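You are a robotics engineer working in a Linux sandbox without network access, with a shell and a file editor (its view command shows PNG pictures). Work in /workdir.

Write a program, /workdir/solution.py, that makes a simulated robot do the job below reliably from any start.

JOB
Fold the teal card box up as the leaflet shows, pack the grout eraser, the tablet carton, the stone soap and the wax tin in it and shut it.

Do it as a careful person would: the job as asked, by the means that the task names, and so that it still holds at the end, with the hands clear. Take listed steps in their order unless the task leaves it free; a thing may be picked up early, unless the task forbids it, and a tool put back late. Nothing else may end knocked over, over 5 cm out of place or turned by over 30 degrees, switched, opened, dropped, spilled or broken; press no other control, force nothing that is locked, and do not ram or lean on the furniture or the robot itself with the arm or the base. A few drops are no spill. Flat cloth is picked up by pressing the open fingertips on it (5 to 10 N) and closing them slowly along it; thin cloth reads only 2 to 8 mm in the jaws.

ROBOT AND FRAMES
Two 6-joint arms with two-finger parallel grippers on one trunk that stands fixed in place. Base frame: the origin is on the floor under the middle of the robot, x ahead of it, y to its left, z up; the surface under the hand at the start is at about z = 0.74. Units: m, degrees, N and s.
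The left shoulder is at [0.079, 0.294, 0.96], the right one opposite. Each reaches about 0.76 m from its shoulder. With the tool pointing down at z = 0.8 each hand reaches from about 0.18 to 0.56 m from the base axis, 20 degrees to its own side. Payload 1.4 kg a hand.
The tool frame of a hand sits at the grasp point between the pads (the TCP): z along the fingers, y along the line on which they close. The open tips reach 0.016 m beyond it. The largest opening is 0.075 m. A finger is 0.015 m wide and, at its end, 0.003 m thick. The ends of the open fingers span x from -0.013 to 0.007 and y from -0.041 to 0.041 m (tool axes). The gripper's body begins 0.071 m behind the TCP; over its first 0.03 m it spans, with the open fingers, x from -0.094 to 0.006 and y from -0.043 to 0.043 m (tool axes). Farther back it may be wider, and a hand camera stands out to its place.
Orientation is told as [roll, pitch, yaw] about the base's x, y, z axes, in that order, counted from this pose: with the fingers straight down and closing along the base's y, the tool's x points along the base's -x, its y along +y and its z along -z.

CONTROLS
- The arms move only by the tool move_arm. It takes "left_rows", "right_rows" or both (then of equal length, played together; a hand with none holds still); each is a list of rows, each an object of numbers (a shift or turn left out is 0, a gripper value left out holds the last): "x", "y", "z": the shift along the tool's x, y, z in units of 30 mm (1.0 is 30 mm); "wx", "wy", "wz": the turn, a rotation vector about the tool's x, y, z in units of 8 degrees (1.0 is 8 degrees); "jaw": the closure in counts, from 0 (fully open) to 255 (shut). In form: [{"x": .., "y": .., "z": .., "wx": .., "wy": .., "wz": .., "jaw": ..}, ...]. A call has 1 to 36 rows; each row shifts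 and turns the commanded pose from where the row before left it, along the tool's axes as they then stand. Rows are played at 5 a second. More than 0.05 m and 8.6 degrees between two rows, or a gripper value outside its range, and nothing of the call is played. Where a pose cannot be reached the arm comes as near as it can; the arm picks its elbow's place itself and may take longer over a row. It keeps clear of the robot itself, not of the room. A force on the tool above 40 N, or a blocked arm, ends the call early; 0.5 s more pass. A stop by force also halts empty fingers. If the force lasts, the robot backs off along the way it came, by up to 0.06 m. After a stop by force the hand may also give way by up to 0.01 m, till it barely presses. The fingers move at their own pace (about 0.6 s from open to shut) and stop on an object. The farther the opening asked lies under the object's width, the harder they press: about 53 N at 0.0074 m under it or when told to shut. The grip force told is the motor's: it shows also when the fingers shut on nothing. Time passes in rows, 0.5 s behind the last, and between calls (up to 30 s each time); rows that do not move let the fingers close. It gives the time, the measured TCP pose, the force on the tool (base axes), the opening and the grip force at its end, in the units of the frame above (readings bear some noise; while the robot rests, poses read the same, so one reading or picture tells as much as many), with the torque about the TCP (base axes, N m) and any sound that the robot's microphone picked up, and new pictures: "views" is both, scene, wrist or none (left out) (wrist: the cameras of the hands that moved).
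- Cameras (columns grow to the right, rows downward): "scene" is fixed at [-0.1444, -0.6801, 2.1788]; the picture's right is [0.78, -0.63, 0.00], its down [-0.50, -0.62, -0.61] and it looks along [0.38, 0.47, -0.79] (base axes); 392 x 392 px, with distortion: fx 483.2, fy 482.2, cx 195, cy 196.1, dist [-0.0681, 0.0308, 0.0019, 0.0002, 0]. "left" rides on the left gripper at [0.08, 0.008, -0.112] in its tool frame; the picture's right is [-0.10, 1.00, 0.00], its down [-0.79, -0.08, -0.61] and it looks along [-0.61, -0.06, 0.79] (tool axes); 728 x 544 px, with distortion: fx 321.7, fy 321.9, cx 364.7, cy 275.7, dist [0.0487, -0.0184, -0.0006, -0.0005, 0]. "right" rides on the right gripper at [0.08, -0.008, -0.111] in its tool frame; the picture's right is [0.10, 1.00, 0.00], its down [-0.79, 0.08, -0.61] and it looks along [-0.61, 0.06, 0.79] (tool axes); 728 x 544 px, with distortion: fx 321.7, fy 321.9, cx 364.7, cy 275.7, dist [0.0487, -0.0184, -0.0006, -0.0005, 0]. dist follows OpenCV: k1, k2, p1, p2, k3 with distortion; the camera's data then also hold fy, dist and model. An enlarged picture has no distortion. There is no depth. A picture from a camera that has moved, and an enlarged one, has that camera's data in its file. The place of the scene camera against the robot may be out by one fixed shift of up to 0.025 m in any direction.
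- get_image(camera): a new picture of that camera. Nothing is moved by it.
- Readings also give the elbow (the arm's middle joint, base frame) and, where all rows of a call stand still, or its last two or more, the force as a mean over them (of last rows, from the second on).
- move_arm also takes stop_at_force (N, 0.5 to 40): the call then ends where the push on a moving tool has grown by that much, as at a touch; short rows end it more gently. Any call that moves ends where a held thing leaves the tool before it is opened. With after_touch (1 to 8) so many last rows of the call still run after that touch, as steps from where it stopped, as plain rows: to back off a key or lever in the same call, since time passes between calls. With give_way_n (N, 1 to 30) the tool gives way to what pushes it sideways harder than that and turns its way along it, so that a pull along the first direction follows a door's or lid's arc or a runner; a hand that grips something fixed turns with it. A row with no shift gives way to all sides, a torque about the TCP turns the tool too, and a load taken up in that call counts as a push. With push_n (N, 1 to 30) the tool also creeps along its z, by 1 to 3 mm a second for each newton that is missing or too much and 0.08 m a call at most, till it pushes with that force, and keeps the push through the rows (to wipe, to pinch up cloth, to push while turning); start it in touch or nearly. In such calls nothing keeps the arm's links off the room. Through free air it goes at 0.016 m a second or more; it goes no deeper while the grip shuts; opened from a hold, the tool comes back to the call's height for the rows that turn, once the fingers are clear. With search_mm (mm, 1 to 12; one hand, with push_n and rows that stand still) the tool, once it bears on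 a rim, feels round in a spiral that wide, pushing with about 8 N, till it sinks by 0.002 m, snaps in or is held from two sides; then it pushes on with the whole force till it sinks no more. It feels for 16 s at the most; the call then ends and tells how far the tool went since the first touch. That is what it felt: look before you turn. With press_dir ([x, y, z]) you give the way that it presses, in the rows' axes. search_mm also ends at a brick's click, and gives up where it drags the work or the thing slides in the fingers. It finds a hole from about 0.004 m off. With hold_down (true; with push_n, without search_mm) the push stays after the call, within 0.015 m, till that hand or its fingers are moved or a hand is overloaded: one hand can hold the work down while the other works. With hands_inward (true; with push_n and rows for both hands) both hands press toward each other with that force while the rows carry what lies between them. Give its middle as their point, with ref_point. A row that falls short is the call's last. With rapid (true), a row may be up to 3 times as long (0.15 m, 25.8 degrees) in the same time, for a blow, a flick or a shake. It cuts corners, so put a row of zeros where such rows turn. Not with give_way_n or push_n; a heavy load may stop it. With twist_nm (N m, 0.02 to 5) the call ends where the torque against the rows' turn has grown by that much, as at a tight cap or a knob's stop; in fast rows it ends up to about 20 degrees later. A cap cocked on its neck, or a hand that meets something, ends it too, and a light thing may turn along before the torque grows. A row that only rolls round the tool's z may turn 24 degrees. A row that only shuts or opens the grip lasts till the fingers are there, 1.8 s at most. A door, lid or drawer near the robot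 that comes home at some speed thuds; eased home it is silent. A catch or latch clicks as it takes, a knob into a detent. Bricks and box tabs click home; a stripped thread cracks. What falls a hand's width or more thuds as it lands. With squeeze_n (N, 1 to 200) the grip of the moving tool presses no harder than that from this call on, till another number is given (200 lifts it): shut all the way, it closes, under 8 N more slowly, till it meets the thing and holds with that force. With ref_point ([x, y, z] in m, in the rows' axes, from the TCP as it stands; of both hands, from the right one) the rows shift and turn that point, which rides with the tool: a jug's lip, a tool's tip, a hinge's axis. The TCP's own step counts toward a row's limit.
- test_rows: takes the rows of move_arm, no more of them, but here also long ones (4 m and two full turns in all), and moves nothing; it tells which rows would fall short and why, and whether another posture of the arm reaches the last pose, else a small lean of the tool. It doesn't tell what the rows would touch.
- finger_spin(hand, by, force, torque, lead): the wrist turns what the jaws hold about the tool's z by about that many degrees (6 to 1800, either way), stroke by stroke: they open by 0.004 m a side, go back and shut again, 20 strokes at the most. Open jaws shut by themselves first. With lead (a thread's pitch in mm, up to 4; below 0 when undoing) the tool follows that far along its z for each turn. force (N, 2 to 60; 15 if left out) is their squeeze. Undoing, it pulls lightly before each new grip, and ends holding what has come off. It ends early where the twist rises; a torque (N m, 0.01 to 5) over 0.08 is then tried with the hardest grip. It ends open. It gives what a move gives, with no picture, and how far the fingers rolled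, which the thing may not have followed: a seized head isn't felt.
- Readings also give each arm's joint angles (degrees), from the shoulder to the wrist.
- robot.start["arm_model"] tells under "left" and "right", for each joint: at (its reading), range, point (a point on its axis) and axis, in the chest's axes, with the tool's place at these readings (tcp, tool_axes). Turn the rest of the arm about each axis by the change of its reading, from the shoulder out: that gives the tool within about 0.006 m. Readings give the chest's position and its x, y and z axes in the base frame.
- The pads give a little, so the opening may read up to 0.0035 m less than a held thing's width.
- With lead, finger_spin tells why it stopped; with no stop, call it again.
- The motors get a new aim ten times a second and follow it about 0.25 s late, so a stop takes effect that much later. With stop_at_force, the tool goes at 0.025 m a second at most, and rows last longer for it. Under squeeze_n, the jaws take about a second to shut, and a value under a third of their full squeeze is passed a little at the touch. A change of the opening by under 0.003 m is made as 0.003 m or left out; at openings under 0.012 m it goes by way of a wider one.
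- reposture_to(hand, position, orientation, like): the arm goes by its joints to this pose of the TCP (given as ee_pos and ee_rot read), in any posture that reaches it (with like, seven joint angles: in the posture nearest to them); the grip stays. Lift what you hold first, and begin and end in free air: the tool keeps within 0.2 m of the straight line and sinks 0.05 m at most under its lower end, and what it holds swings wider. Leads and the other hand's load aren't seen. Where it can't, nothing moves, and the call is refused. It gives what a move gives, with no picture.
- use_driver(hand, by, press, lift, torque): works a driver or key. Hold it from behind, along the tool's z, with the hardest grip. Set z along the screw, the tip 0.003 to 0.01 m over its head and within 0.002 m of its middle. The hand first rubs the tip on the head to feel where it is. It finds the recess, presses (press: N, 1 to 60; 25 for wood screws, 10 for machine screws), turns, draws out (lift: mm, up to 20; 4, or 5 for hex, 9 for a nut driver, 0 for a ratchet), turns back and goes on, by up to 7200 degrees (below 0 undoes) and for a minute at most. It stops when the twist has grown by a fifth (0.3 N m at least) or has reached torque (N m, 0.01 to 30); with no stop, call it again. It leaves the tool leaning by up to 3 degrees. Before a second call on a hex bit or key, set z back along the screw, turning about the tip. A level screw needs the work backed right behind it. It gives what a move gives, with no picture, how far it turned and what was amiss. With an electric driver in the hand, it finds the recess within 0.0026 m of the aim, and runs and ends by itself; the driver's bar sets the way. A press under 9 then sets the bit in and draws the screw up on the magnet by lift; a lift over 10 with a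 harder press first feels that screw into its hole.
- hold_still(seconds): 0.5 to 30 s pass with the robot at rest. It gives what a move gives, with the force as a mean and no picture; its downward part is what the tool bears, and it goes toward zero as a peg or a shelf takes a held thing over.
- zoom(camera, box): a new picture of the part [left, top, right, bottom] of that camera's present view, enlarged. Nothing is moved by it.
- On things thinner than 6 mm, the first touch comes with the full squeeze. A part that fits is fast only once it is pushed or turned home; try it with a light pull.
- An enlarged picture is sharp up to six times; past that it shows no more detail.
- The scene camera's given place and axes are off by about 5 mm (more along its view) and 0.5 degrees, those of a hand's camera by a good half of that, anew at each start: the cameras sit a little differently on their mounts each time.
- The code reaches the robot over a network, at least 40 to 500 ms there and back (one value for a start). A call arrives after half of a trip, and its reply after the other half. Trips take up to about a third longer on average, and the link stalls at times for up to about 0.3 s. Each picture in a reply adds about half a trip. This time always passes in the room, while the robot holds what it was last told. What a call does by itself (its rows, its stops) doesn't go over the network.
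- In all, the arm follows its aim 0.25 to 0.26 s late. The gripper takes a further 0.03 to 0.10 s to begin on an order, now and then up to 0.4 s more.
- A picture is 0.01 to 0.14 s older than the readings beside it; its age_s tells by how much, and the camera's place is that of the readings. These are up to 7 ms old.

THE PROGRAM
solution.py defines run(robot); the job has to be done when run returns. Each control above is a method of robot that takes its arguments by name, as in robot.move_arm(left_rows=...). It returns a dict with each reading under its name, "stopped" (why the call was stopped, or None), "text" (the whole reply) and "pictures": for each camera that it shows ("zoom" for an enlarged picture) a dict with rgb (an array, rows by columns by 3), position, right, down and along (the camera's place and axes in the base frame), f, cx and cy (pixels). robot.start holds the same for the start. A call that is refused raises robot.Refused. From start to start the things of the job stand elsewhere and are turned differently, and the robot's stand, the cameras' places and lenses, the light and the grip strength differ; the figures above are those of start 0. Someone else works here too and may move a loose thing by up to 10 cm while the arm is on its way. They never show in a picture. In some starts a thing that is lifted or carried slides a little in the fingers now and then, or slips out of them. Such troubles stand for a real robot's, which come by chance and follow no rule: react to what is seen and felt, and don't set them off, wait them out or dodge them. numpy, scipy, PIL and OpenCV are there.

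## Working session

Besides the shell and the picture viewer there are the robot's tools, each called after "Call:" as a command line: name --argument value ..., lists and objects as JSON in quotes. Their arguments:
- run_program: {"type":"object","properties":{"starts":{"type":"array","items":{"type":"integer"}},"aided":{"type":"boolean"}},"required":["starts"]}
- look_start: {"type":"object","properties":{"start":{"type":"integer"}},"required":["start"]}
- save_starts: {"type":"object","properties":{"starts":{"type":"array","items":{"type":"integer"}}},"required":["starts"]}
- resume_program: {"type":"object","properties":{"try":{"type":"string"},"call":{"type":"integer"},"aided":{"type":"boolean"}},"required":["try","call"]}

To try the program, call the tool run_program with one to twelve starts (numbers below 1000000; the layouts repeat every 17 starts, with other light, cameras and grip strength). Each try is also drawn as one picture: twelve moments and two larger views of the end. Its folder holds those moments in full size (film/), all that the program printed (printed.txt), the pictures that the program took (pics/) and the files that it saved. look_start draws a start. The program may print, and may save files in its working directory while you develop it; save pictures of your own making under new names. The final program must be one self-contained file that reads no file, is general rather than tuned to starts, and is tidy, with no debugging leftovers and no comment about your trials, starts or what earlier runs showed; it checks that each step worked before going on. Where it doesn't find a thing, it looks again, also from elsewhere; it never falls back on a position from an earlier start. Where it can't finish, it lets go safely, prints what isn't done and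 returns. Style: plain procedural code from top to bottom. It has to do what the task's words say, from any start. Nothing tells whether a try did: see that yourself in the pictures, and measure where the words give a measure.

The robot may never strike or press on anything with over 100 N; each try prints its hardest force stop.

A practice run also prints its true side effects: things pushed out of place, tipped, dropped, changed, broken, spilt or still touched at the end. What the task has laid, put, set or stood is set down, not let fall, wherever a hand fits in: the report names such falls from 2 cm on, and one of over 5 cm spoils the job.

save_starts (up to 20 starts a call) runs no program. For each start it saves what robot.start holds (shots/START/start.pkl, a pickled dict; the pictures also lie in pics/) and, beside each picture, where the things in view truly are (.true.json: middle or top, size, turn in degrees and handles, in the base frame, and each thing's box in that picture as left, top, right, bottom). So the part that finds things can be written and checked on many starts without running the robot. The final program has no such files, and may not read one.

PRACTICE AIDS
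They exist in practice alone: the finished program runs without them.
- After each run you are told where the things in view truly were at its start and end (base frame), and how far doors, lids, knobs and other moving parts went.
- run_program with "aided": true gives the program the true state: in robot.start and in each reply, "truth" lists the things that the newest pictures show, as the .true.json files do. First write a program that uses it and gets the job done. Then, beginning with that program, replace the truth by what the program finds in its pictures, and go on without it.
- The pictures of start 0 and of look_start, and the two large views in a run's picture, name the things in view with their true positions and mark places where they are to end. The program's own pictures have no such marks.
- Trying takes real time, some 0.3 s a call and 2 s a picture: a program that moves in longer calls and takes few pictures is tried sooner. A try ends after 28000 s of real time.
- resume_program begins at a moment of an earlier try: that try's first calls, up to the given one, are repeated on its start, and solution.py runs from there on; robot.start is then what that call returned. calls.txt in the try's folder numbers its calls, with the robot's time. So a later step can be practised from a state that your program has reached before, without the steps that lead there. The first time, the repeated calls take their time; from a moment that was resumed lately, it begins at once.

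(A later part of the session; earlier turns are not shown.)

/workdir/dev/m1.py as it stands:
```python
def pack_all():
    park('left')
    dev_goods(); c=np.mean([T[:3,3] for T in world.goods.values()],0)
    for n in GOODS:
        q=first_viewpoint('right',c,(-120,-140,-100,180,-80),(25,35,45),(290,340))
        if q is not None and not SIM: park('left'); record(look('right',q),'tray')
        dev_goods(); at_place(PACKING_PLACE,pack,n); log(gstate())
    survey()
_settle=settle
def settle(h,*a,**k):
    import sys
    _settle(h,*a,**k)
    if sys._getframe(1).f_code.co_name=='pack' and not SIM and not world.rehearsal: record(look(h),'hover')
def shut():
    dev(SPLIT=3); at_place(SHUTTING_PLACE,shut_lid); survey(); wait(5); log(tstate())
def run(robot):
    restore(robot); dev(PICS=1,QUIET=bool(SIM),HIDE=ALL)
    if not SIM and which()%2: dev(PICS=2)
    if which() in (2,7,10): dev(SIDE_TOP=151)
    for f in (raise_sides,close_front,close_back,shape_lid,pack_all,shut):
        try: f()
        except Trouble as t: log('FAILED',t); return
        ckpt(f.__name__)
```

```bash
cd /workdir; ls; ls src dev runs | head -120; wc -l src/*.py dev/devlib.py dev/m1.py
```

```text
__pycache__
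dev
pics
runs
shots
solution.py
src
start0
dev:
cal1.py
cal2.py
cal3.py
cal4.py
devlib.py
dry.py
e1.py
e10.py
e11.py
e12.py
e13.py
e2.py
e3.py
e4.py
e5.py
e6.py
e7.py
e8.py
e9.py
f1.py
f2.py
f3.py
f4.py
f5.py
f6.py
f7.py
f8.py
feas.py
fit0.py
fits.pkl
g1.py
g2.py
g3.py
geo.py
gs.py
h1.py
i1.py
i2.py
i3.py
i4.py
idk.py
j1.py
k1.py
k2.py
k3.py
k4.py
k5.py
kin.py
last.sh
lay.py
lay2.py
laydata.py
layouts.png
lib0.py
logs.sh
m.py
m0.py
m1.py
many.sh
mk.sh
mlib.py
mont.py
n1.py
n2.py
n3.py
n4.py
n5.py
n6.py
n7.py
n8.py
o.png
o2.png
ortho.npy
ortho.py
probe1.py
reach.py
rect.py
rep.sh
rs.py
scenes.png
sim.py
why.py

runs:
002_start1
003_start7
004_start1
005_start1
006_start6
007_start6
008_start6
009_start6
010_start6
011_start6
012_start6
013_start6
014_start6
015_start6
016_start2
016_start6
016_start8
017_start6
018_start6
019_start6
020_start6
021_start6
022_start6
023_start6
024_start6
025_start6
026_start6
027_start6
028_start6
029_start6
030_start6
031_start6
032_start6
033_start0
033_start10
  321 src/a_core.py
   97 src/b_box.py
   95 src/c_vision.py
  183 src/d_moves.py
  328 src/e_fold.py
   57 src/f_pack.py
   79 src/g_main.py
  127 dev/devlib.py
   23 dev/m1.py
 1310 total
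```

```bash
cd /workdir; cat src/a_core.py src/b_box.py
```

```text
from contextlib import suppress
from itertools import product
from types import SimpleNamespace

import cv2
import numpy as np
from scipy.ndimage import map_coordinates
from scipy.optimize import least_squares
from scipy.spatial.transform import Rotation

# Lengths are in mm, forces in N and angles in degrees; only joint angles are in radians.
HANDS = ("left", "right")
OTHER = {"left": "right", "right": "left"}
SIDE = {"left": 1, "right": -1}
X, Y, Z = np.eye(3)
TABLE = 740.0
TIP = np.array([-1.5, 0.0, 16.0])
STIFFNESS = np.array([75, 75, 80, 15, 11, 10]) * 1000.0
FRICTION_LAG = np.radians([0.15, 0.8, 0.7, 0.4, 0.4, 0.4])
FLEX = np.array([0, 0.9, 0.5, 7.5, 0, 0]) * 1e-6
BACKLASH = np.radians([0, 0, 0, 0.15, 0.25, 0.25])
USUAL_ERRORS = np.r_[np.zeros(13), -0.7, np.zeros(3)]
ERROR_SPREAD = np.r_[0.5, 0.4, 0.5, 2, 1.5, 2.5, [0.22] * 3, [2.7] * 3, 0.3, 0.25, 10, 5, 2]

world = SimpleNamespace()


class Trouble(Exception):
    """A step that could not be brought off."""


# ---------------------------------------------------------------- geometry

def vec(*v):
    return np.array(v, float)


def unit(v):
    return np.asarray(v, float) / np.linalg.norm(v)


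def turn(rotation_vector):
    return cv2.Rodrigues(np.radians(np.asarray(rotation_vector, float)))[0]


def turn_of(R):
    return np.degrees(Rotation.from_matrix(R).as_rotvec())


def pose(R=np.eye(3), p=(0, 0, 0)):
    T = np.eye(4)
    T[:3, :3], T[:3, 3] = R, p
    return T


def apply(T, points):
    return np.asarray(points, float) @ T[:3, :3].T + T[:3, 3]


def inverse(T):
    return pose(T[:3, :3].T, -T[:3, :3].T @ T[:3, 3])


def about(point, rotation_vector):
    R = turn(rotation_vector)
    return pose(R, point - R @ point)


def nudge(six):
    return pose(turn(six[:3]), six[3:])


def tool(z, x):
    """Tool axes with the fingers along z and the camera's side toward x."""
    z = unit(z)
    x = unit(np.asarray(x, float) - z * np.dot(z, x))
    return np.stack([x, np.cross(z, x), z], 1)


def leaning(toward, angle, x):
    """Tool axes that lean from straight down toward a direction, with the camera's side toward x."""
    return tool(-Z * np.cos(np.radians(angle)) - unit(toward) * np.sin(np.radians(angle)), x)


def on_table(x, y, yaw):
    return pose(turn(yaw * Z), (x, y, TABLE))


def yaw_of(T):
    return np.degrees(np.arctan2(T[1, 0], T[0, 0]))


def heading(angle):
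    return vec(np.cos(np.radians(angle)), np.sin(np.radians(angle)), 0)


# ---------------------------------------------------------------- arms

def make_arm(start, hand):
    model, used = start["arm_model"][hand], [0, 1, 3, 4, 5, 6]
    chest = pose(np.array(start["chest axes"]).T, np.array(start["chest position"]) * 1000)
    axes = np.array(model["axis"])[used] @ chest[:3, :3].T
    home = pose(Rotation.from_matrix(np.array(model["tool_axes"]).T).as_matrix(), np.array(model["tcp"]) * 1000)
    told = SimpleNamespace(zero=np.radians(model["at"])[used], limits=np.radians(model["range"])[used],
                           points=apply(chest, np.array(model["point"])[used] * 1000),
                           axes=axes / np.linalg.norm(axes, axis=1)[:, None], home=chest @ home)
    return SimpleNamespace(**vars(told), told=told, jaw=0.0)


def set_errors(arm, errors):
    """Make the arm's true chain from the told one: joint offsets, the camera's seat, the base's tilt and shift."""
    told = arm.told
    base = pose(p=errors[14:]) @ about(told.points[0], (*errors[12:14], 0))
    arm.zero, arm.camera = told.zero - np.radians(errors[:6]), arm.seat @ nudge(errors[6:12])
    arm.points, arm.axes, arm.home = apply(base, told.points), told.axes @ base[:3, :3].T, base @ told.home


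def chain(arm, q):
    """The tool's pose, and a point on each joint's axis with its direction."""
    R, t, points, axes = np.eye(3), np.zeros(3), np.empty((6, 3)), np.empty((6, 3))
    for i in range(6):
        points[i], axes[i] = R @ arm.points[i] + t, R @ arm.axes[i]
        R = R @ cv2.Rodrigues(arm.axes[i] * (q[i] - arm.zero[i]))[0]
        t = points[i] - R @ arm.points[i]
    return pose(R, t) @ arm.home, points, axes


def cross(a, b):
    return a[..., [1, 2, 0]] * b[..., [2, 0, 1]] - a[..., [2, 0, 1]] * b[..., [1, 2, 0]]


def solve_joints(arm, goal, q, rounds=40, margin=0.0):
    """Joint angles that bring the tool nearest to goal, and the miss that is left."""
    for _ in range(rounds):
        T, points, axes = chain(arm, q)
        miss = np.r_[goal[:3, 3] - T[:3, 3], 200 * cv2.Rodrigues(goal[:3, :3] @ T[:3, :3].T)[0].ravel()]
        if abs(miss).max() < 0.02:
            break
        J = np.hstack([cross(axes, T[:3, 3] - points), 200 * axes]).T
        step = np.linalg.solve(J.T @ J + 10 * np.eye(6), J.T @ miss)
        q = np.clip(q + step * min(1, 0.4 / abs(step).max()), arm.limits[:, 0] + margin, arm.limits[:, 1] - margin)
    return q, np.linalg.norm(miss)


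def sag(arm, q):
    """How far the links hang beyond the motors' readings under their own weight."""
    T, points, axes = chain(arm, q)
    torque = np.zeros(6)
    for mass, centre, last in ((0.9, points[1:3].mean(0), 1), (1.2, points[2:4].mean(0), 2),
                               (0.4, points[4], 3), (0.7, apply(T, (-40, 0, -130)), 5)):
        torque[:last + 1] += (cross(axes, centre - points) @ (-9.81 * mass * Z))[:last + 1]
    return FLEX * torque + BACKLASH * np.tanh(torque / 100)


def read_pose(hand):
    R = Rotation.from_euler("xyz", world.reply[hand + "_ee_rot"], degrees=True).as_matrix() @ np.diag([-1, 1, -1])
    return pose(R, np.array(world.reply[hand + "_ee_pos"]) * 1000)


def read_joints(hand):
    rough = np.radians(world.reply[hand + "_joint angles"])[[0, 1, 3, 4, 5, 6]]
    return solve_joints(world.arms[hand].told, read_pose(hand), rough, 3)[0]


def true_joints(hand):
    arm, q = world.arms[hand], read_joints(hand)
    return q + sag(arm, q)


def tool_pose(hand):
    return chain(world.arms[hand], true_joints(hand))[0]


def rebase(hand):
    """Take up planning from where the arm now rests."""
    arm = world.arms[hand]
    arm.command, arm.q, arm.trim = read_pose(hand), true_joints(hand), np.zeros(6)
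    arm.push, arm.lag = np.zeros(6), np.zeros(6)


def begin(robot):
    world.robot, world.reply, world.rehearsal = robot, robot.start, 0
    world.folds, world.obstacles = dict.fromkeys(PANELS, 0.0), np.zeros((0, 3))
    world.arms = {hand: make_arm(robot.start, hand) for hand in HANDS}
    for hand, arm in world.arms.items():
        arm.seat = inverse(read_pose(hand)) @ camera_pose(robot.start["pictures"][hand])
        set_errors(arm, USUAL_ERRORS)
        rebase(hand)


# ---------------------------------------------------------------- motion

def way(p, R, force=(0, 0, 0), at=TIP, jaw=None, step=20, rows=1, moment=(0, 0, 0)):
    """A waypoint in the box's frame: the tool's point `at` goes to p and pushes there with `force`."""
    return SimpleNamespace(p=np.asarray(p, float), R=R, force=np.asarray(force, float), at=np.asarray(at, float),
                           jaw=jaw, step=step, rows=rows, moment=np.asarray(moment, float))


def placed(frame, ways):
    """Waypoints given in another frame."""
    R = frame[:3, :3]
    return [way(apply(frame, w.p), R @ w.R, R @ w.force, w.at, w.jaw, w.step, w.rows, R @ w.moment) for w in ways]


def trace(hand, ways, box):
    """Joint angles, joint loads and jaw orders, row by row, for straight runs through the waypoints."""
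    arm = world.arms[hand]
    q, push, samples = arm.q, arm.push, []
    for w in ways:
        T, before = chain(arm, q)[0], push
        p0, p1, spin = apply(T, w.at), apply(box, w.p), turn_of(box[:3, :3] @ w.R @ T[:3, :3].T)
        n = int(np.ceil(max(w.rows, np.linalg.norm(p1 - p0) / w.step, np.linalg.norm(spin) / 7)))
        for s in np.arange(1, n + 1) / n:
            R, p = turn(spin * s) @ T[:3, :3], p0 + (p1 - p0) * s
            q, miss = solve_joints(arm, pose(R, p - R @ w.at), q, 12)
            if miss > 8 or world.rehearsal and not easy(hand, q):
                raise Trouble(f"the {hand} hand can't reach")
            _, points, axes = chain(arm, q)
            push = before * (1 - s) + s * (cross(axes, p - points) @ box[:3, :3] @ w.force + axes @ box[:3, :3] @ w.moment)
            samples.append((q, push, w.jaw))
    return samples


def commands(hand, samples, reach, swing):
    """Rows that lead the soft joints through the samples, ahead by their friction and load."""
    arm, rows = world.arms[hand], []
    for q, push, jaw in samples:
        arm.lag = np.clip(arm.lag + (q - arm.q) / np.radians(0.15), -1, 1)
        arm.trim = arm.trim * np.exp(-abs(q - arm.q) / np.radians(4))
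        arm.q, arm.push = q, push
        aim = q - sag(arm, q) + push / STIFFNESS + arm.lag * FRICTION_LAG + arm.trim
        goal = chain(arm.told, np.clip(aim, *arm.limits.T))[0]
        change = inverse(arm.command) @ goal
        shift, spin = change[:3, 3], turn_of(change[:3, :3])
        n = int(np.ceil(max(1, np.linalg.norm(shift) / reach, np.linalg.norm(spin) / swing)))
        group = []
        for i in range(n):
            values = np.r_[turn(-spin * i / n) @ shift / n / 30, spin / n / 8]
            group.append(dict(zip(("x", "y", "z", "wx", "wy", "wz"), map(float, values))))
        if jaw is not None:
            arm.jaw = group[0]["jaw"] = float(np.clip(255 * (1 - jaw / 75), 0, 255))
        rows.append(group)
        arm.command = goal
    return rows


def play(samples, **options):
    """Play the hands' samples together; returns why they were stopped, if they were."""
    if world.rehearsal:
        for hand, run in samples.items():
            world.arms[hand].q, world.arms[hand].push, _ = run[-1]
        return None
    limits = (140, 24) if options.get("rapid") else (48, 8.3)
    groups = {hand: commands(hand, s, *limits) for hand, s in samples.items()}
    rows = {hand: [] for hand in groups}
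    for i in range(max(map(len, groups.values()))):
        for hand in groups:
            rows[hand] += groups[hand][i] if i < len(groups[hand]) else []
        longest = max(map(len, rows.values()))
        for hand in groups:
            rows[hand] += [{"x": 0.0}] * (longest - len(rows[hand]))
    for i in range(0, longest, 36):
        world.reply = world.robot.move_arm(**{hand + "_rows": r[i:i + 36] for hand, r in rows.items()}, **options)
        if "out of reach" in world.reply["text"]:
            world.reply["stopped"] = "out of reach"
        if world.reply["stopped"]:
            for hand in HANDS:
                rebase(hand)
            break
    return world.reply["stopped"]


def move(hand, ways, **options):
    stopped = play({hand: trace(hand, ways, world.box)}, **options)
    if stopped:
        raise Trouble(stopped)


    stopped = play({"left": trace("left", left, world.box), "right": trace("right", right, world.box)})
    if stopped:
        raise Trouble(stopped)


def wait(seconds):
    if not world.rehearsal:
        world.reply = world.robot.hold_still(seconds=seconds)


def settle(hand, within=1.2, at=TIP):
    """Work off what friction has left of the last move; only in free air."""
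    arm = world.arms[hand]
    for _ in range(0 if world.rehearsal else 4):
        q = true_joints(hand)
        if np.linalg.norm(apply(chain(arm, q)[0], at) - apply(chain(arm, arm.q)[0], at)) < within:
            return
        short = arm.q - q
        matters = abs(short) > np.radians([0.05, 0.08, 0.08, 0.15, 0.15, 0.3])
        onward = matters & (short * arm.lag > 0)
        arm.trim = np.where(onward, arm.trim + 0.6 * short, np.where(matters, 0, arm.trim))
        arm.lag = np.where(matters & ~onward, np.sign(short), arm.lag)
        play({hand: [(arm.q, arm.push, None)] * 2})


def joint_run(start, goal, pace=14):
    """A straight run in joint space, row by row."""
    n = int(np.ceil(max(1, (np.degrees(abs(goal - start)) * (1.6, 1.6, 1.3, 1, 1, 0.7)).max() / pace)))
    return np.linspace(start, goal, n + 1)[1:]


def in_box(hand, at=TIP):
    """Where a point of the tool is, and the tool's axes, in the box's frame."""
    T = inverse(world.box) @ tool_pose(hand)
    return apply(T, at), T[:3, :3]


def finger(sign, opening=75.0):
    """The inner edge of one fingertip, in the tool's frame."""
    return TIP + sign * opening / 2 * Y


# ---------------------------------------------------------------- the box

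CARD = 2.8


def mirrored(half):
    return half + [(-x, y) for x, y in half[::-1]]


def make_panels():
    """Each panel of the flat blank: its parent, a point on its crease, the crease's direction and its outline."""
    panels = {
        "floor": (None, None, None, mirrored([(86.5, -66.5), (86.5, 66.5)])),
        "front": ("floor", (0, -66.5), -X, mirrored([(88.3, -111.8), (88.3, -66.5)])),
        "top": ("front", (0, -111.8), -X, mirrored([(83.7, -118.4), (84, -111.8)])),
        "inner": ("top", (0, -118.4), -X, mirrored([(29.3, -161.6), (32.5, -164.6), (62.7, -164.6), (66, -161.6),
                                                    (80.7, -161.6), (83.7, -118.4)])),
        "back": ("floor", (0, 66.5), X, mirrored([(86.5, 66.5), (86.5, 112)])),
        "lid": ("back", (0, 112), X, mirrored([(82.7, 112), (82.7, 234.5)])),
        "flap": ("lid", (0, 234.5), X, mirrored([(77, 234.5), (65.2, 270.8)])),
    }
    for s, mark in ((1, "+"), (-1, "-")):
        for name, parent, point, axis, outline in (
                ("side", "floor", (86.5, 0), -s * Y, [(86.5, -63.3), (131.4, -63.3), (131.4, 63.3), (86.5, 63.3)]),
                ("front ear", "side" + mark, (110, -63.3), -X,
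                 [(90, -121.8), (119.5, -121.8), (129.6, -101.3), (129.6, -63.3), (90, -63.3)]),
                ("back ear", "side" + mark, (110, 63.3), X,
                 [(90, 63.3), (129.5, 63.3), (129.5, 95.2), (119.5, 115.3), (90, 115.3)]),
                ("wing", "lid", (82.2, 185), -s * Y, [(82.7, 118), (89.5, 119.8), (97, 125), (103.7, 132.2), (111.5, 144),
                                                    (118.7, 158.4), (118.7, 213), (82.7, 227.8)])):
            panels[name + mark] = (parent, (s * point[0], point[1]), axis, [(s * x, y) for x, y in outline][::s])
    return {name: SimpleNamespace(parent=parent, point=point and vec(*point, CARD / 2), axis=axis,
                                  outline=np.array(outline, float),
                                  length=parent and (np.subtract(outline, point) @ cross(Z, axis)[:2]).max())
            for name, (parent, point, axis, outline) in panels.items()}


PANELS = make_panels()
SLOTS = [np.array([(s * 29.3, -62.4), (s * 29.3, -57.5), (s * 66.1, -57.5), (s * 66.1, -62.4)][::s]) for s in (1, -1)]


def panel_poses(folds):
    poses = {"floor": np.eye(4)}
    for name, panel in PANELS.items():
        if panel.parent:
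            poses[name] = poses[panel.parent] @ about(panel.point, panel.axis * folds.get(name, 0))
    return poses


def crease_frame(name, folds=None):
    """The middle of a crease, with x across it as if its panel lay flat and z toward the inside of the box."""
    panel = PANELS[name]
    axes = np.stack([cross(Z, panel.axis), -panel.axis, Z], 1)
    return panel_poses(world.folds if folds is None else folds)[panel.parent] @ pose(axes, panel.point)


def along(angle):
    """The direction of a panel folded by this angle, in its crease's frame."""
    return vec(np.cos(np.radians(angle)), 0, np.sin(np.radians(angle)))


def box_points(folds):
    """Points round the edges of all panels, in the box's frame."""
    poses = panel_poses(folds)
    rims = {name: rim(panel.outline, 20)[0] for name, panel in PANELS.items()}
    return np.vstack([apply(poses[name], np.c_[points, np.full(len(points), CARD)]) for name, points in rims.items()])


def within(outline, points):
    """Which of the points lie within the outline."""
    a, b = outline[:, None], np.roll(outline, -1, 0)[:, None]
    x, y = points[..., 0].ravel(), points[..., 1].ravel()
    straddles = (a[..., 1] > y) != (b[..., 1] > y)
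    beyond = x < a[..., 0] + (y - a[..., 1]) * (b[..., 0] - a[..., 0]) / (b[..., 1] - a[..., 1] + 1e-9)
    return ((straddles & beyond).sum(0) % 2 == 1).reshape(points.shape[:-1])


def rim(outline, spacing):
    """Points along an anticlockwise outline, with the outward direction at each."""
    points, outward = [], []
    for a, b in zip(outline, np.roll(outline, -1, 0)):
        length = np.linalg.norm(b - a)
        along = (b - a) / length
        for s in np.arange(2.5, length - 2, spacing):
            points.append(a + along * s)
            outward.append((along[1], -along[0]))
    return np.array(points), np.array(outward)


def blank_rim():
    parts = [rim(outline, 3) for outline in [panel.outline for panel in PANELS.values()] + SLOTS]
    points, outward = map(np.vstack, zip(*parts))
    free = ~np.any([within(panel.outline, points + 4.5 * outward) for panel in PANELS.values()], 0)
    free[-len(parts[-1][0]) * 2:] = True
    return np.c_[points[free], np.full(free.sum(), CARD)], np.c_[outward[free], np.zeros(free.sum())]
```

```bash
cd /workdir; cat src/c_vision.py src/d_moves.py
```

```text
# ---------------------------------------------------------------- pictures

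def camera_pose(picture):
    R = Rotation.from_matrix(np.array([picture[k] for k in ("right", "down", "along")]).T).as_matrix()
    return pose(R, np.array(picture["position"]) * 1000)


def project(picture, points):
    """Pixels of points given in the camera's frame, and whether each is in the picture."""
    depth = np.maximum(points[..., 2], 1.0)
    x, y = points[..., 0] / depth, points[..., 1] / depth
    k1, k2, p1, p2, _ = picture.get("dist", np.zeros(5))
    r = np.minimum(x * x + y * y, 2.6)
    s = 1 + k1 * r + k2 * r * r
    u = picture["f"] * (x * s + 2 * p1 * x * y + p2 * (r + 2 * x * x)) + picture["cx"]
    v = picture.get("fy", picture["f"]) * (y * s + p1 * (r + 2 * y * y) + 2 * p2 * x * y) + picture["cy"]
    rows, columns = picture["rgb"].shape[:2]
    return np.stack([u, v], -1), (depth > 20) & (u > 3) & (v > 3) & (u < columns - 4) & (v < rows - 4)


def sample(image, pixels, order=1):
    return map_coordinates(image, [pixels[..., 1], pixels[..., 0]], order=order, mode="nearest")


def take_shot(hand):
    """The picture in the last reply, with its colour maps and the arm's joints."""
    picture = world.reply["pictures"][hand]
    rgb = cv2.GaussianBlur(picture["rgb"].astype(np.float32), (0, 0), 0.8)
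    colour, light = rgb[..., 1:].mean(-1) - rgb[..., 0], rgb.mean(-1)
    teal = colour / (light + 8)
    dark = cv2.morphologyEx(((teal < 0.3) & (light < 50)).astype(np.uint8), cv2.MORPH_OPEN, np.ones((5, 5)))
    return SimpleNamespace(hand=hand, picture=picture, colour=colour, light=light, teal=teal,
                           hidden=cv2.dilate(dark, np.ones((7, 7))), q=true_joints(hand))


def shot_pose(shot):
    arm = world.arms[shot.hand]
    return chain(arm, shot.q)[0] @ arm.camera


def find_edges(shot, points, outward, along, width):
    """For model edge points in the camera's frame: the card's edge nearest to each across its line."""
    pixels, ok = project(shot.picture, points)
    tangent = project(shot.picture, points + 0.1 * along)[0] - pixels
    normal = tangent[:, ::-1] * (1, -1) / (np.linalg.norm(tangent, axis=1)[:, None] + 1e-9)
    normal *= np.sign(((project(shot.picture, points + 0.1 * outward)[0] - pixels) * normal).sum(1))[:, None]
    offsets = np.arange(-width - 2, width + 2.1, 0.5)
    line = pixels[:, None] + normal[:, None] * offsets[:, None]
    profile = sample(shot.colour, line) if width < 10 else 150 * np.clip(sample(shot.teal, line), 0.15, 0.5)
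    drop, offsets = (profile[:, :-4] - profile[:, 4:]) * (1 - sample(shot.hidden, line, 0)[:, 2:-2]), offsets[2:-2]
    best = (drop * np.exp(-0.35 * (offsets / width) ** 2))[:, 1:-1].argmax(1) + 1
    a, b, c = (drop[np.arange(len(best)), best + k] for k in (-1, 0, 1))
    ok &= (b > 8) & (a > 0) & (c > 0) & (b >= a) & (b >= c)
    shift = offsets[best] + 0.25 * (a - c) / np.minimum(a - 2 * b + c, -1e-6)
    return pixels + normal * shift[:, None], normal, ok


def fit_blank(shot, view):
    """Refine the flat blank's pose in the camera's frame; gives it, its weight matrix and the points that agree."""
    points, outward = blank_rim()
    for width in (45, 30, 20, 12, 6, 4, 3, 3):
        out = outward @ view[:3, :3].T
        found, normal, ok = find_edges(shot, apply(view, points), out, cross(out, view[:3, 2]), width)
        if ok.sum() < 40:
            return view, None, 0

        def misses(x):
            pixels = project(shot.picture, apply(nudge(x) @ view, points[ok]))[0]
            return np.r_[((pixels - found[ok]) * normal[ok]).sum(1), x / (3, 3, 3, 10, 10, 10) * width / 4]

        fit = least_squares(misses, np.zeros(6), loss="cauchy", f_scale=max(width / 8, 0.4))
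        view = nudge(fit.x) @ view
    spread = np.linalg.inv(fit.jac.T @ fit.jac) * 2.0 + np.diag(vec(0.1, 0.1, 0.1, 0.4, 0.4, 0.4) ** 2)
    return view, np.linalg.cholesky(np.linalg.inv(spread)).T, (abs(fit.fun[:-6]) < 1).sum()


def calibrate(sightings):
    """Fit the joints' offsets, the cameras' seats and the blank's place to all sightings of the flat blank."""
    box, prior = world.box, np.r_[ERROR_SPREAD, ERROR_SPREAD, 30, 100, 100]

    def misses(x):
        for hand, errors in zip(HANDS, (x[:17], x[17:34])):
            set_errors(world.arms[hand], USUAL_ERRORS + errors)
        world.box = box @ nudge((0, 0, *x[34:], 0))
        out = []
        for shot, view, weight in sightings:
            error = inverse(shot_pose(shot)) @ world.box @ inverse(view)
            out.append(weight @ np.r_[np.degrees(cv2.Rodrigues(error[:3, :3])[0].ravel()), error[:3, 3]])
        return np.concatenate(out + [x / prior])

    fit = least_squares(misses, np.zeros(37), loss="soft_l1", f_scale=2, x_scale=prior)
    world.errors = fit.x
    return misses(fit.x)[:-37].reshape(-1, 6)


# ---------------------------------------------------------------- getting about

HULL = np.array([(x, y, z) for z, xs, ys in ((16, (0,), (-40, 0, 40)), (-20, (-38, 4), (-45, 0, 45)),
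                                             (-60, (-95, -45, 6), (-55, 0, 55)), (-105, (55, 105), (-24, 24)),
                                             (-150, (-75, -15), (-30, 30))) for x in xs for y in ys], float)
SOLID = HULL * np.where(HULL[:, 2:] > -30, (1, 0.2, 1), 1)


def joints_for(hand, w, box=None, q=None, margin=1):
    """Joint angles for a waypoint, or None if it is out of reach."""
    arm, box = world.arms[hand], world.box if box is None else box
    R = box[:3, :3] @ w.R
    q, miss = solve_joints(arm, pose(R, apply(box, w.p) - R @ w.at), arm.zero if q is None else q, 30, np.radians(margin))
    return q if miss < 1 else None


def easy(hand, q, margin=None):
    """Whether a posture keeps a margin from the joints' ends, the robot's body and the things not being worked on."""
    arm, margin = world.arms[hand], margin or world.rehearsal
    low, high = np.degrees(arm.limits.T)
    low[2] = 18
    if (np.degrees(q) < low + margin).any() or (np.degrees(q) > high - margin).any():
        return False
    T = chain(arm, q)[0]
    centre, motor, camera = apply(T, [(0, 0, 0), (-44, 0, -125), (85, 0, -115)])[:, ::2] - (2 * margin, 0)
    if centre[0] < 232 or motor[0] < 212 or camera[0] < (195 if camera[1] < 930 else 150):
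        return False
    gaps = apply(T, SOLID)[:, None] - world.obstacles
    return not ((np.hypot(gaps[..., 0], gaps[..., 1]) < 22) & (gaps[..., 2] < 8)).any()


def rehearse(step, *arguments, margin=2, box=None):
    """Whether a step can be done in easy postures; it is tried on the model alone."""
    kept = world.arms, world.box, world.obstacles, world.rehearsal
    world.arms = {hand: SimpleNamespace(**vars(arm)) for hand, arm in world.arms.items()}
    world.box, world.rehearsal = world.box if box is None else box, max(margin, world.rehearsal)
    try:
        step(*arguments)
        return True
    except Trouble:
        return False
    finally:
        world.arms, world.box, world.obstacles, world.rehearsal = kept


def choose(step, options):
    """Do a step with the first of the options that is within reach."""
    for option in options:
        if rehearse(step, *option):
            return step(*option)
    raise Trouble("out of reach")


def headroom(hand, qs):
    """How far the hand stays above the table and all that is on it, at each of these joint angles."""
    hull = np.array([apply(chain(world.arms[hand], q)[0], HULL) for q in qs])
    things = np.vstack([apply(world.box, box_points(world.folds)), world.obstacles])
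    near = np.linalg.norm(hull[:, :, None, :2] - things[:, :2], axis=-1) < 30
    return (hull[..., 2] - np.where(near, things[:, 2], TABLE).max(-1)).min(-1)


def raised(hand, q, by):
    arm = world.arms[hand]
    return solve_joints(arm, pose(p=by * Z) @ chain(arm, q)[0], q, margin=0.03)[0]


def route(hand, goal):
    """Samples of a run to these joint angles that passes over everything."""
    start, best = world.arms[hand].q, None
    for height in (0, 40, 80, 140, 200):
        stops = [start, raised(hand, start, height), raised(hand, goal, height), goal] if height else [start, goal]
        room = headroom(hand, np.vstack([np.linspace(a, b, 10) for a, b in zip(stops, stops[1:])]))
        crossing = room[10:20] if height else room
        if best is None or crossing.min() > best[0]:
            best = crossing.min(), stops
        if best[0] > 15:
            break
    return best[1]


def travel(goals, jaw=None, **options):
    """Bring hands through free air to the given joint angles."""
    samples = {}
    for hand, goal in goals.items():
        stops = [world.arms[hand].q, goal] if world.rehearsal else route(hand, goal)
        samples[hand] = [(q, np.zeros(6), jaw) for a, b in zip(stops, stops[1:]) for q in joint_run(a, b)]
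        samples[hand].append(samples[hand][-1])
    stopped = play(samples, rapid=True, **options)
    if stopped:
        raise Trouble(stopped)


def approach(hand, w):
    goal = joints_for(hand, w)
    if goal is None:
        raise Trouble(f"the {hand} hand can't reach")
    travel({hand: goal}, w.jaw)


def parking(hand):
    arm = world.arms[hand]
    return solve_joints(arm, pose(tool(-Z, -X), (300, SIDE[hand] * 430, 980)), arm.zero)[0]


def park(*hands):
    goals = {hand: parking(hand) for hand in hands if abs(world.arms[hand].q - parking(hand)).max() > 0.1}
    if goals and not world.rehearsal:
        travel(goals)


def aimed(hand, at=TIP):
    """Where a point of the tool was last sent, and the tool's axes, in the box's frame."""
    arm = world.arms[hand]
    T = inverse(world.box) @ chain(arm, arm.q)[0]
    return apply(T, at), T[:3, :3]


def shoulderward(hand, frame=np.eye(4)):
    """The level direction to the hand's shoulder from a frame's origin, in that frame."""
    T = world.box @ frame
    return T[:3, :3].T @ unit((world.arms[hand].points[0] - T[:3, 3]) * (1, 1, 0))


def hold_down(hand, spot, R, press=16):
    """Pin the box to the table with the shut fingertips."""
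    park(OTHER[hand])
    approach(hand, way((*spot[:2], 90), R, jaw=0))
    move(hand, [way(spot + 7 * Z, R), way(spot, R, -press * Z, rows=3)])


def insist(hand, w, direction, within=5, limit=20):
    """Push ever harder in a direction till the tool gets to the waypoint; gives the force that it took."""
    force = w.force @ direction
    for _ in range(4):
        move(hand, [way(w.p, w.R, w.force + (force - w.force @ direction) * direction, w.at, w.jaw, rows=2)])
        short = (w.p - in_box(hand, w.at)[0]) @ direction
        if world.rehearsal or short < within or force >= limit:
            break
        force = min(force + 0.4 * short, limit)
    return force


def lift_off(hand, height=90):
    p, R = aimed(hand)
    move(hand, [way(p, R, rows=2), way((*p[:2], height), R, step=35)])


def viewpoint(hand, target, azimuth, slant, distance, rise=18):
    """Joint angles from which the hand's camera sees the target above its fingers, or None."""
    arm = world.arms[hand]
    sight = arm.camera[:3, :3] @ vec(0, -np.sin(np.radians(rise)), np.cos(np.radians(rise)))
    R = leaning(heading(azimuth), slant, heading(azimuth)) @ tool(sight, X).T
    q = joints_for(hand, way(target - distance * R @ sight, R, at=arm.camera[:3, 3]), np.eye(4))
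    return q if q is not None and easy(hand, q, 5) and headroom(hand, [q])[0] > 35 else None


def first_viewpoint(hand, target, azimuths, slants=(40, 32, 48, 22, 55), distances=(310, 370, 430)):
    for distance, slant, azimuth in product(distances, slants, azimuths):
        q = viewpoint(hand, target, azimuth, slant, distance)
        if q is not None:
            return q
    return None


def spread_viewpoints(hand, target, count=7):
    """Viewpoints all round the target, in arm postures that differ as much as may be, in an order to visit them."""
    views = product(range(0, 360, 20), (4, 24, 40, 54), (230, 320))
    found = np.array([q for view in views if (q := viewpoint(hand, target, *view, rise=12)) is not None])
    chosen = []
    while len(chosen) < min(count, len(found)):
        gaps = np.linalg.norm((found[:, None] - (chosen or [found.mean(0)])) * (1.5, 1.5, 1.5, 1, 1, 0.5), axis=2)
        chosen.append(found[gaps.min(1).argmax()])
    order = [world.arms[hand].q]
    while chosen:
        order.append(chosen.pop(np.argmin([abs(q - order[-1]).max() for q in chosen])))
    return order[1:]


def look(hand, q=None):
    if q is not None:
        travel({hand: q})
    world.reply = world.reply | world.robot.get_image(camera=hand)
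    return take_shot(hand)
```

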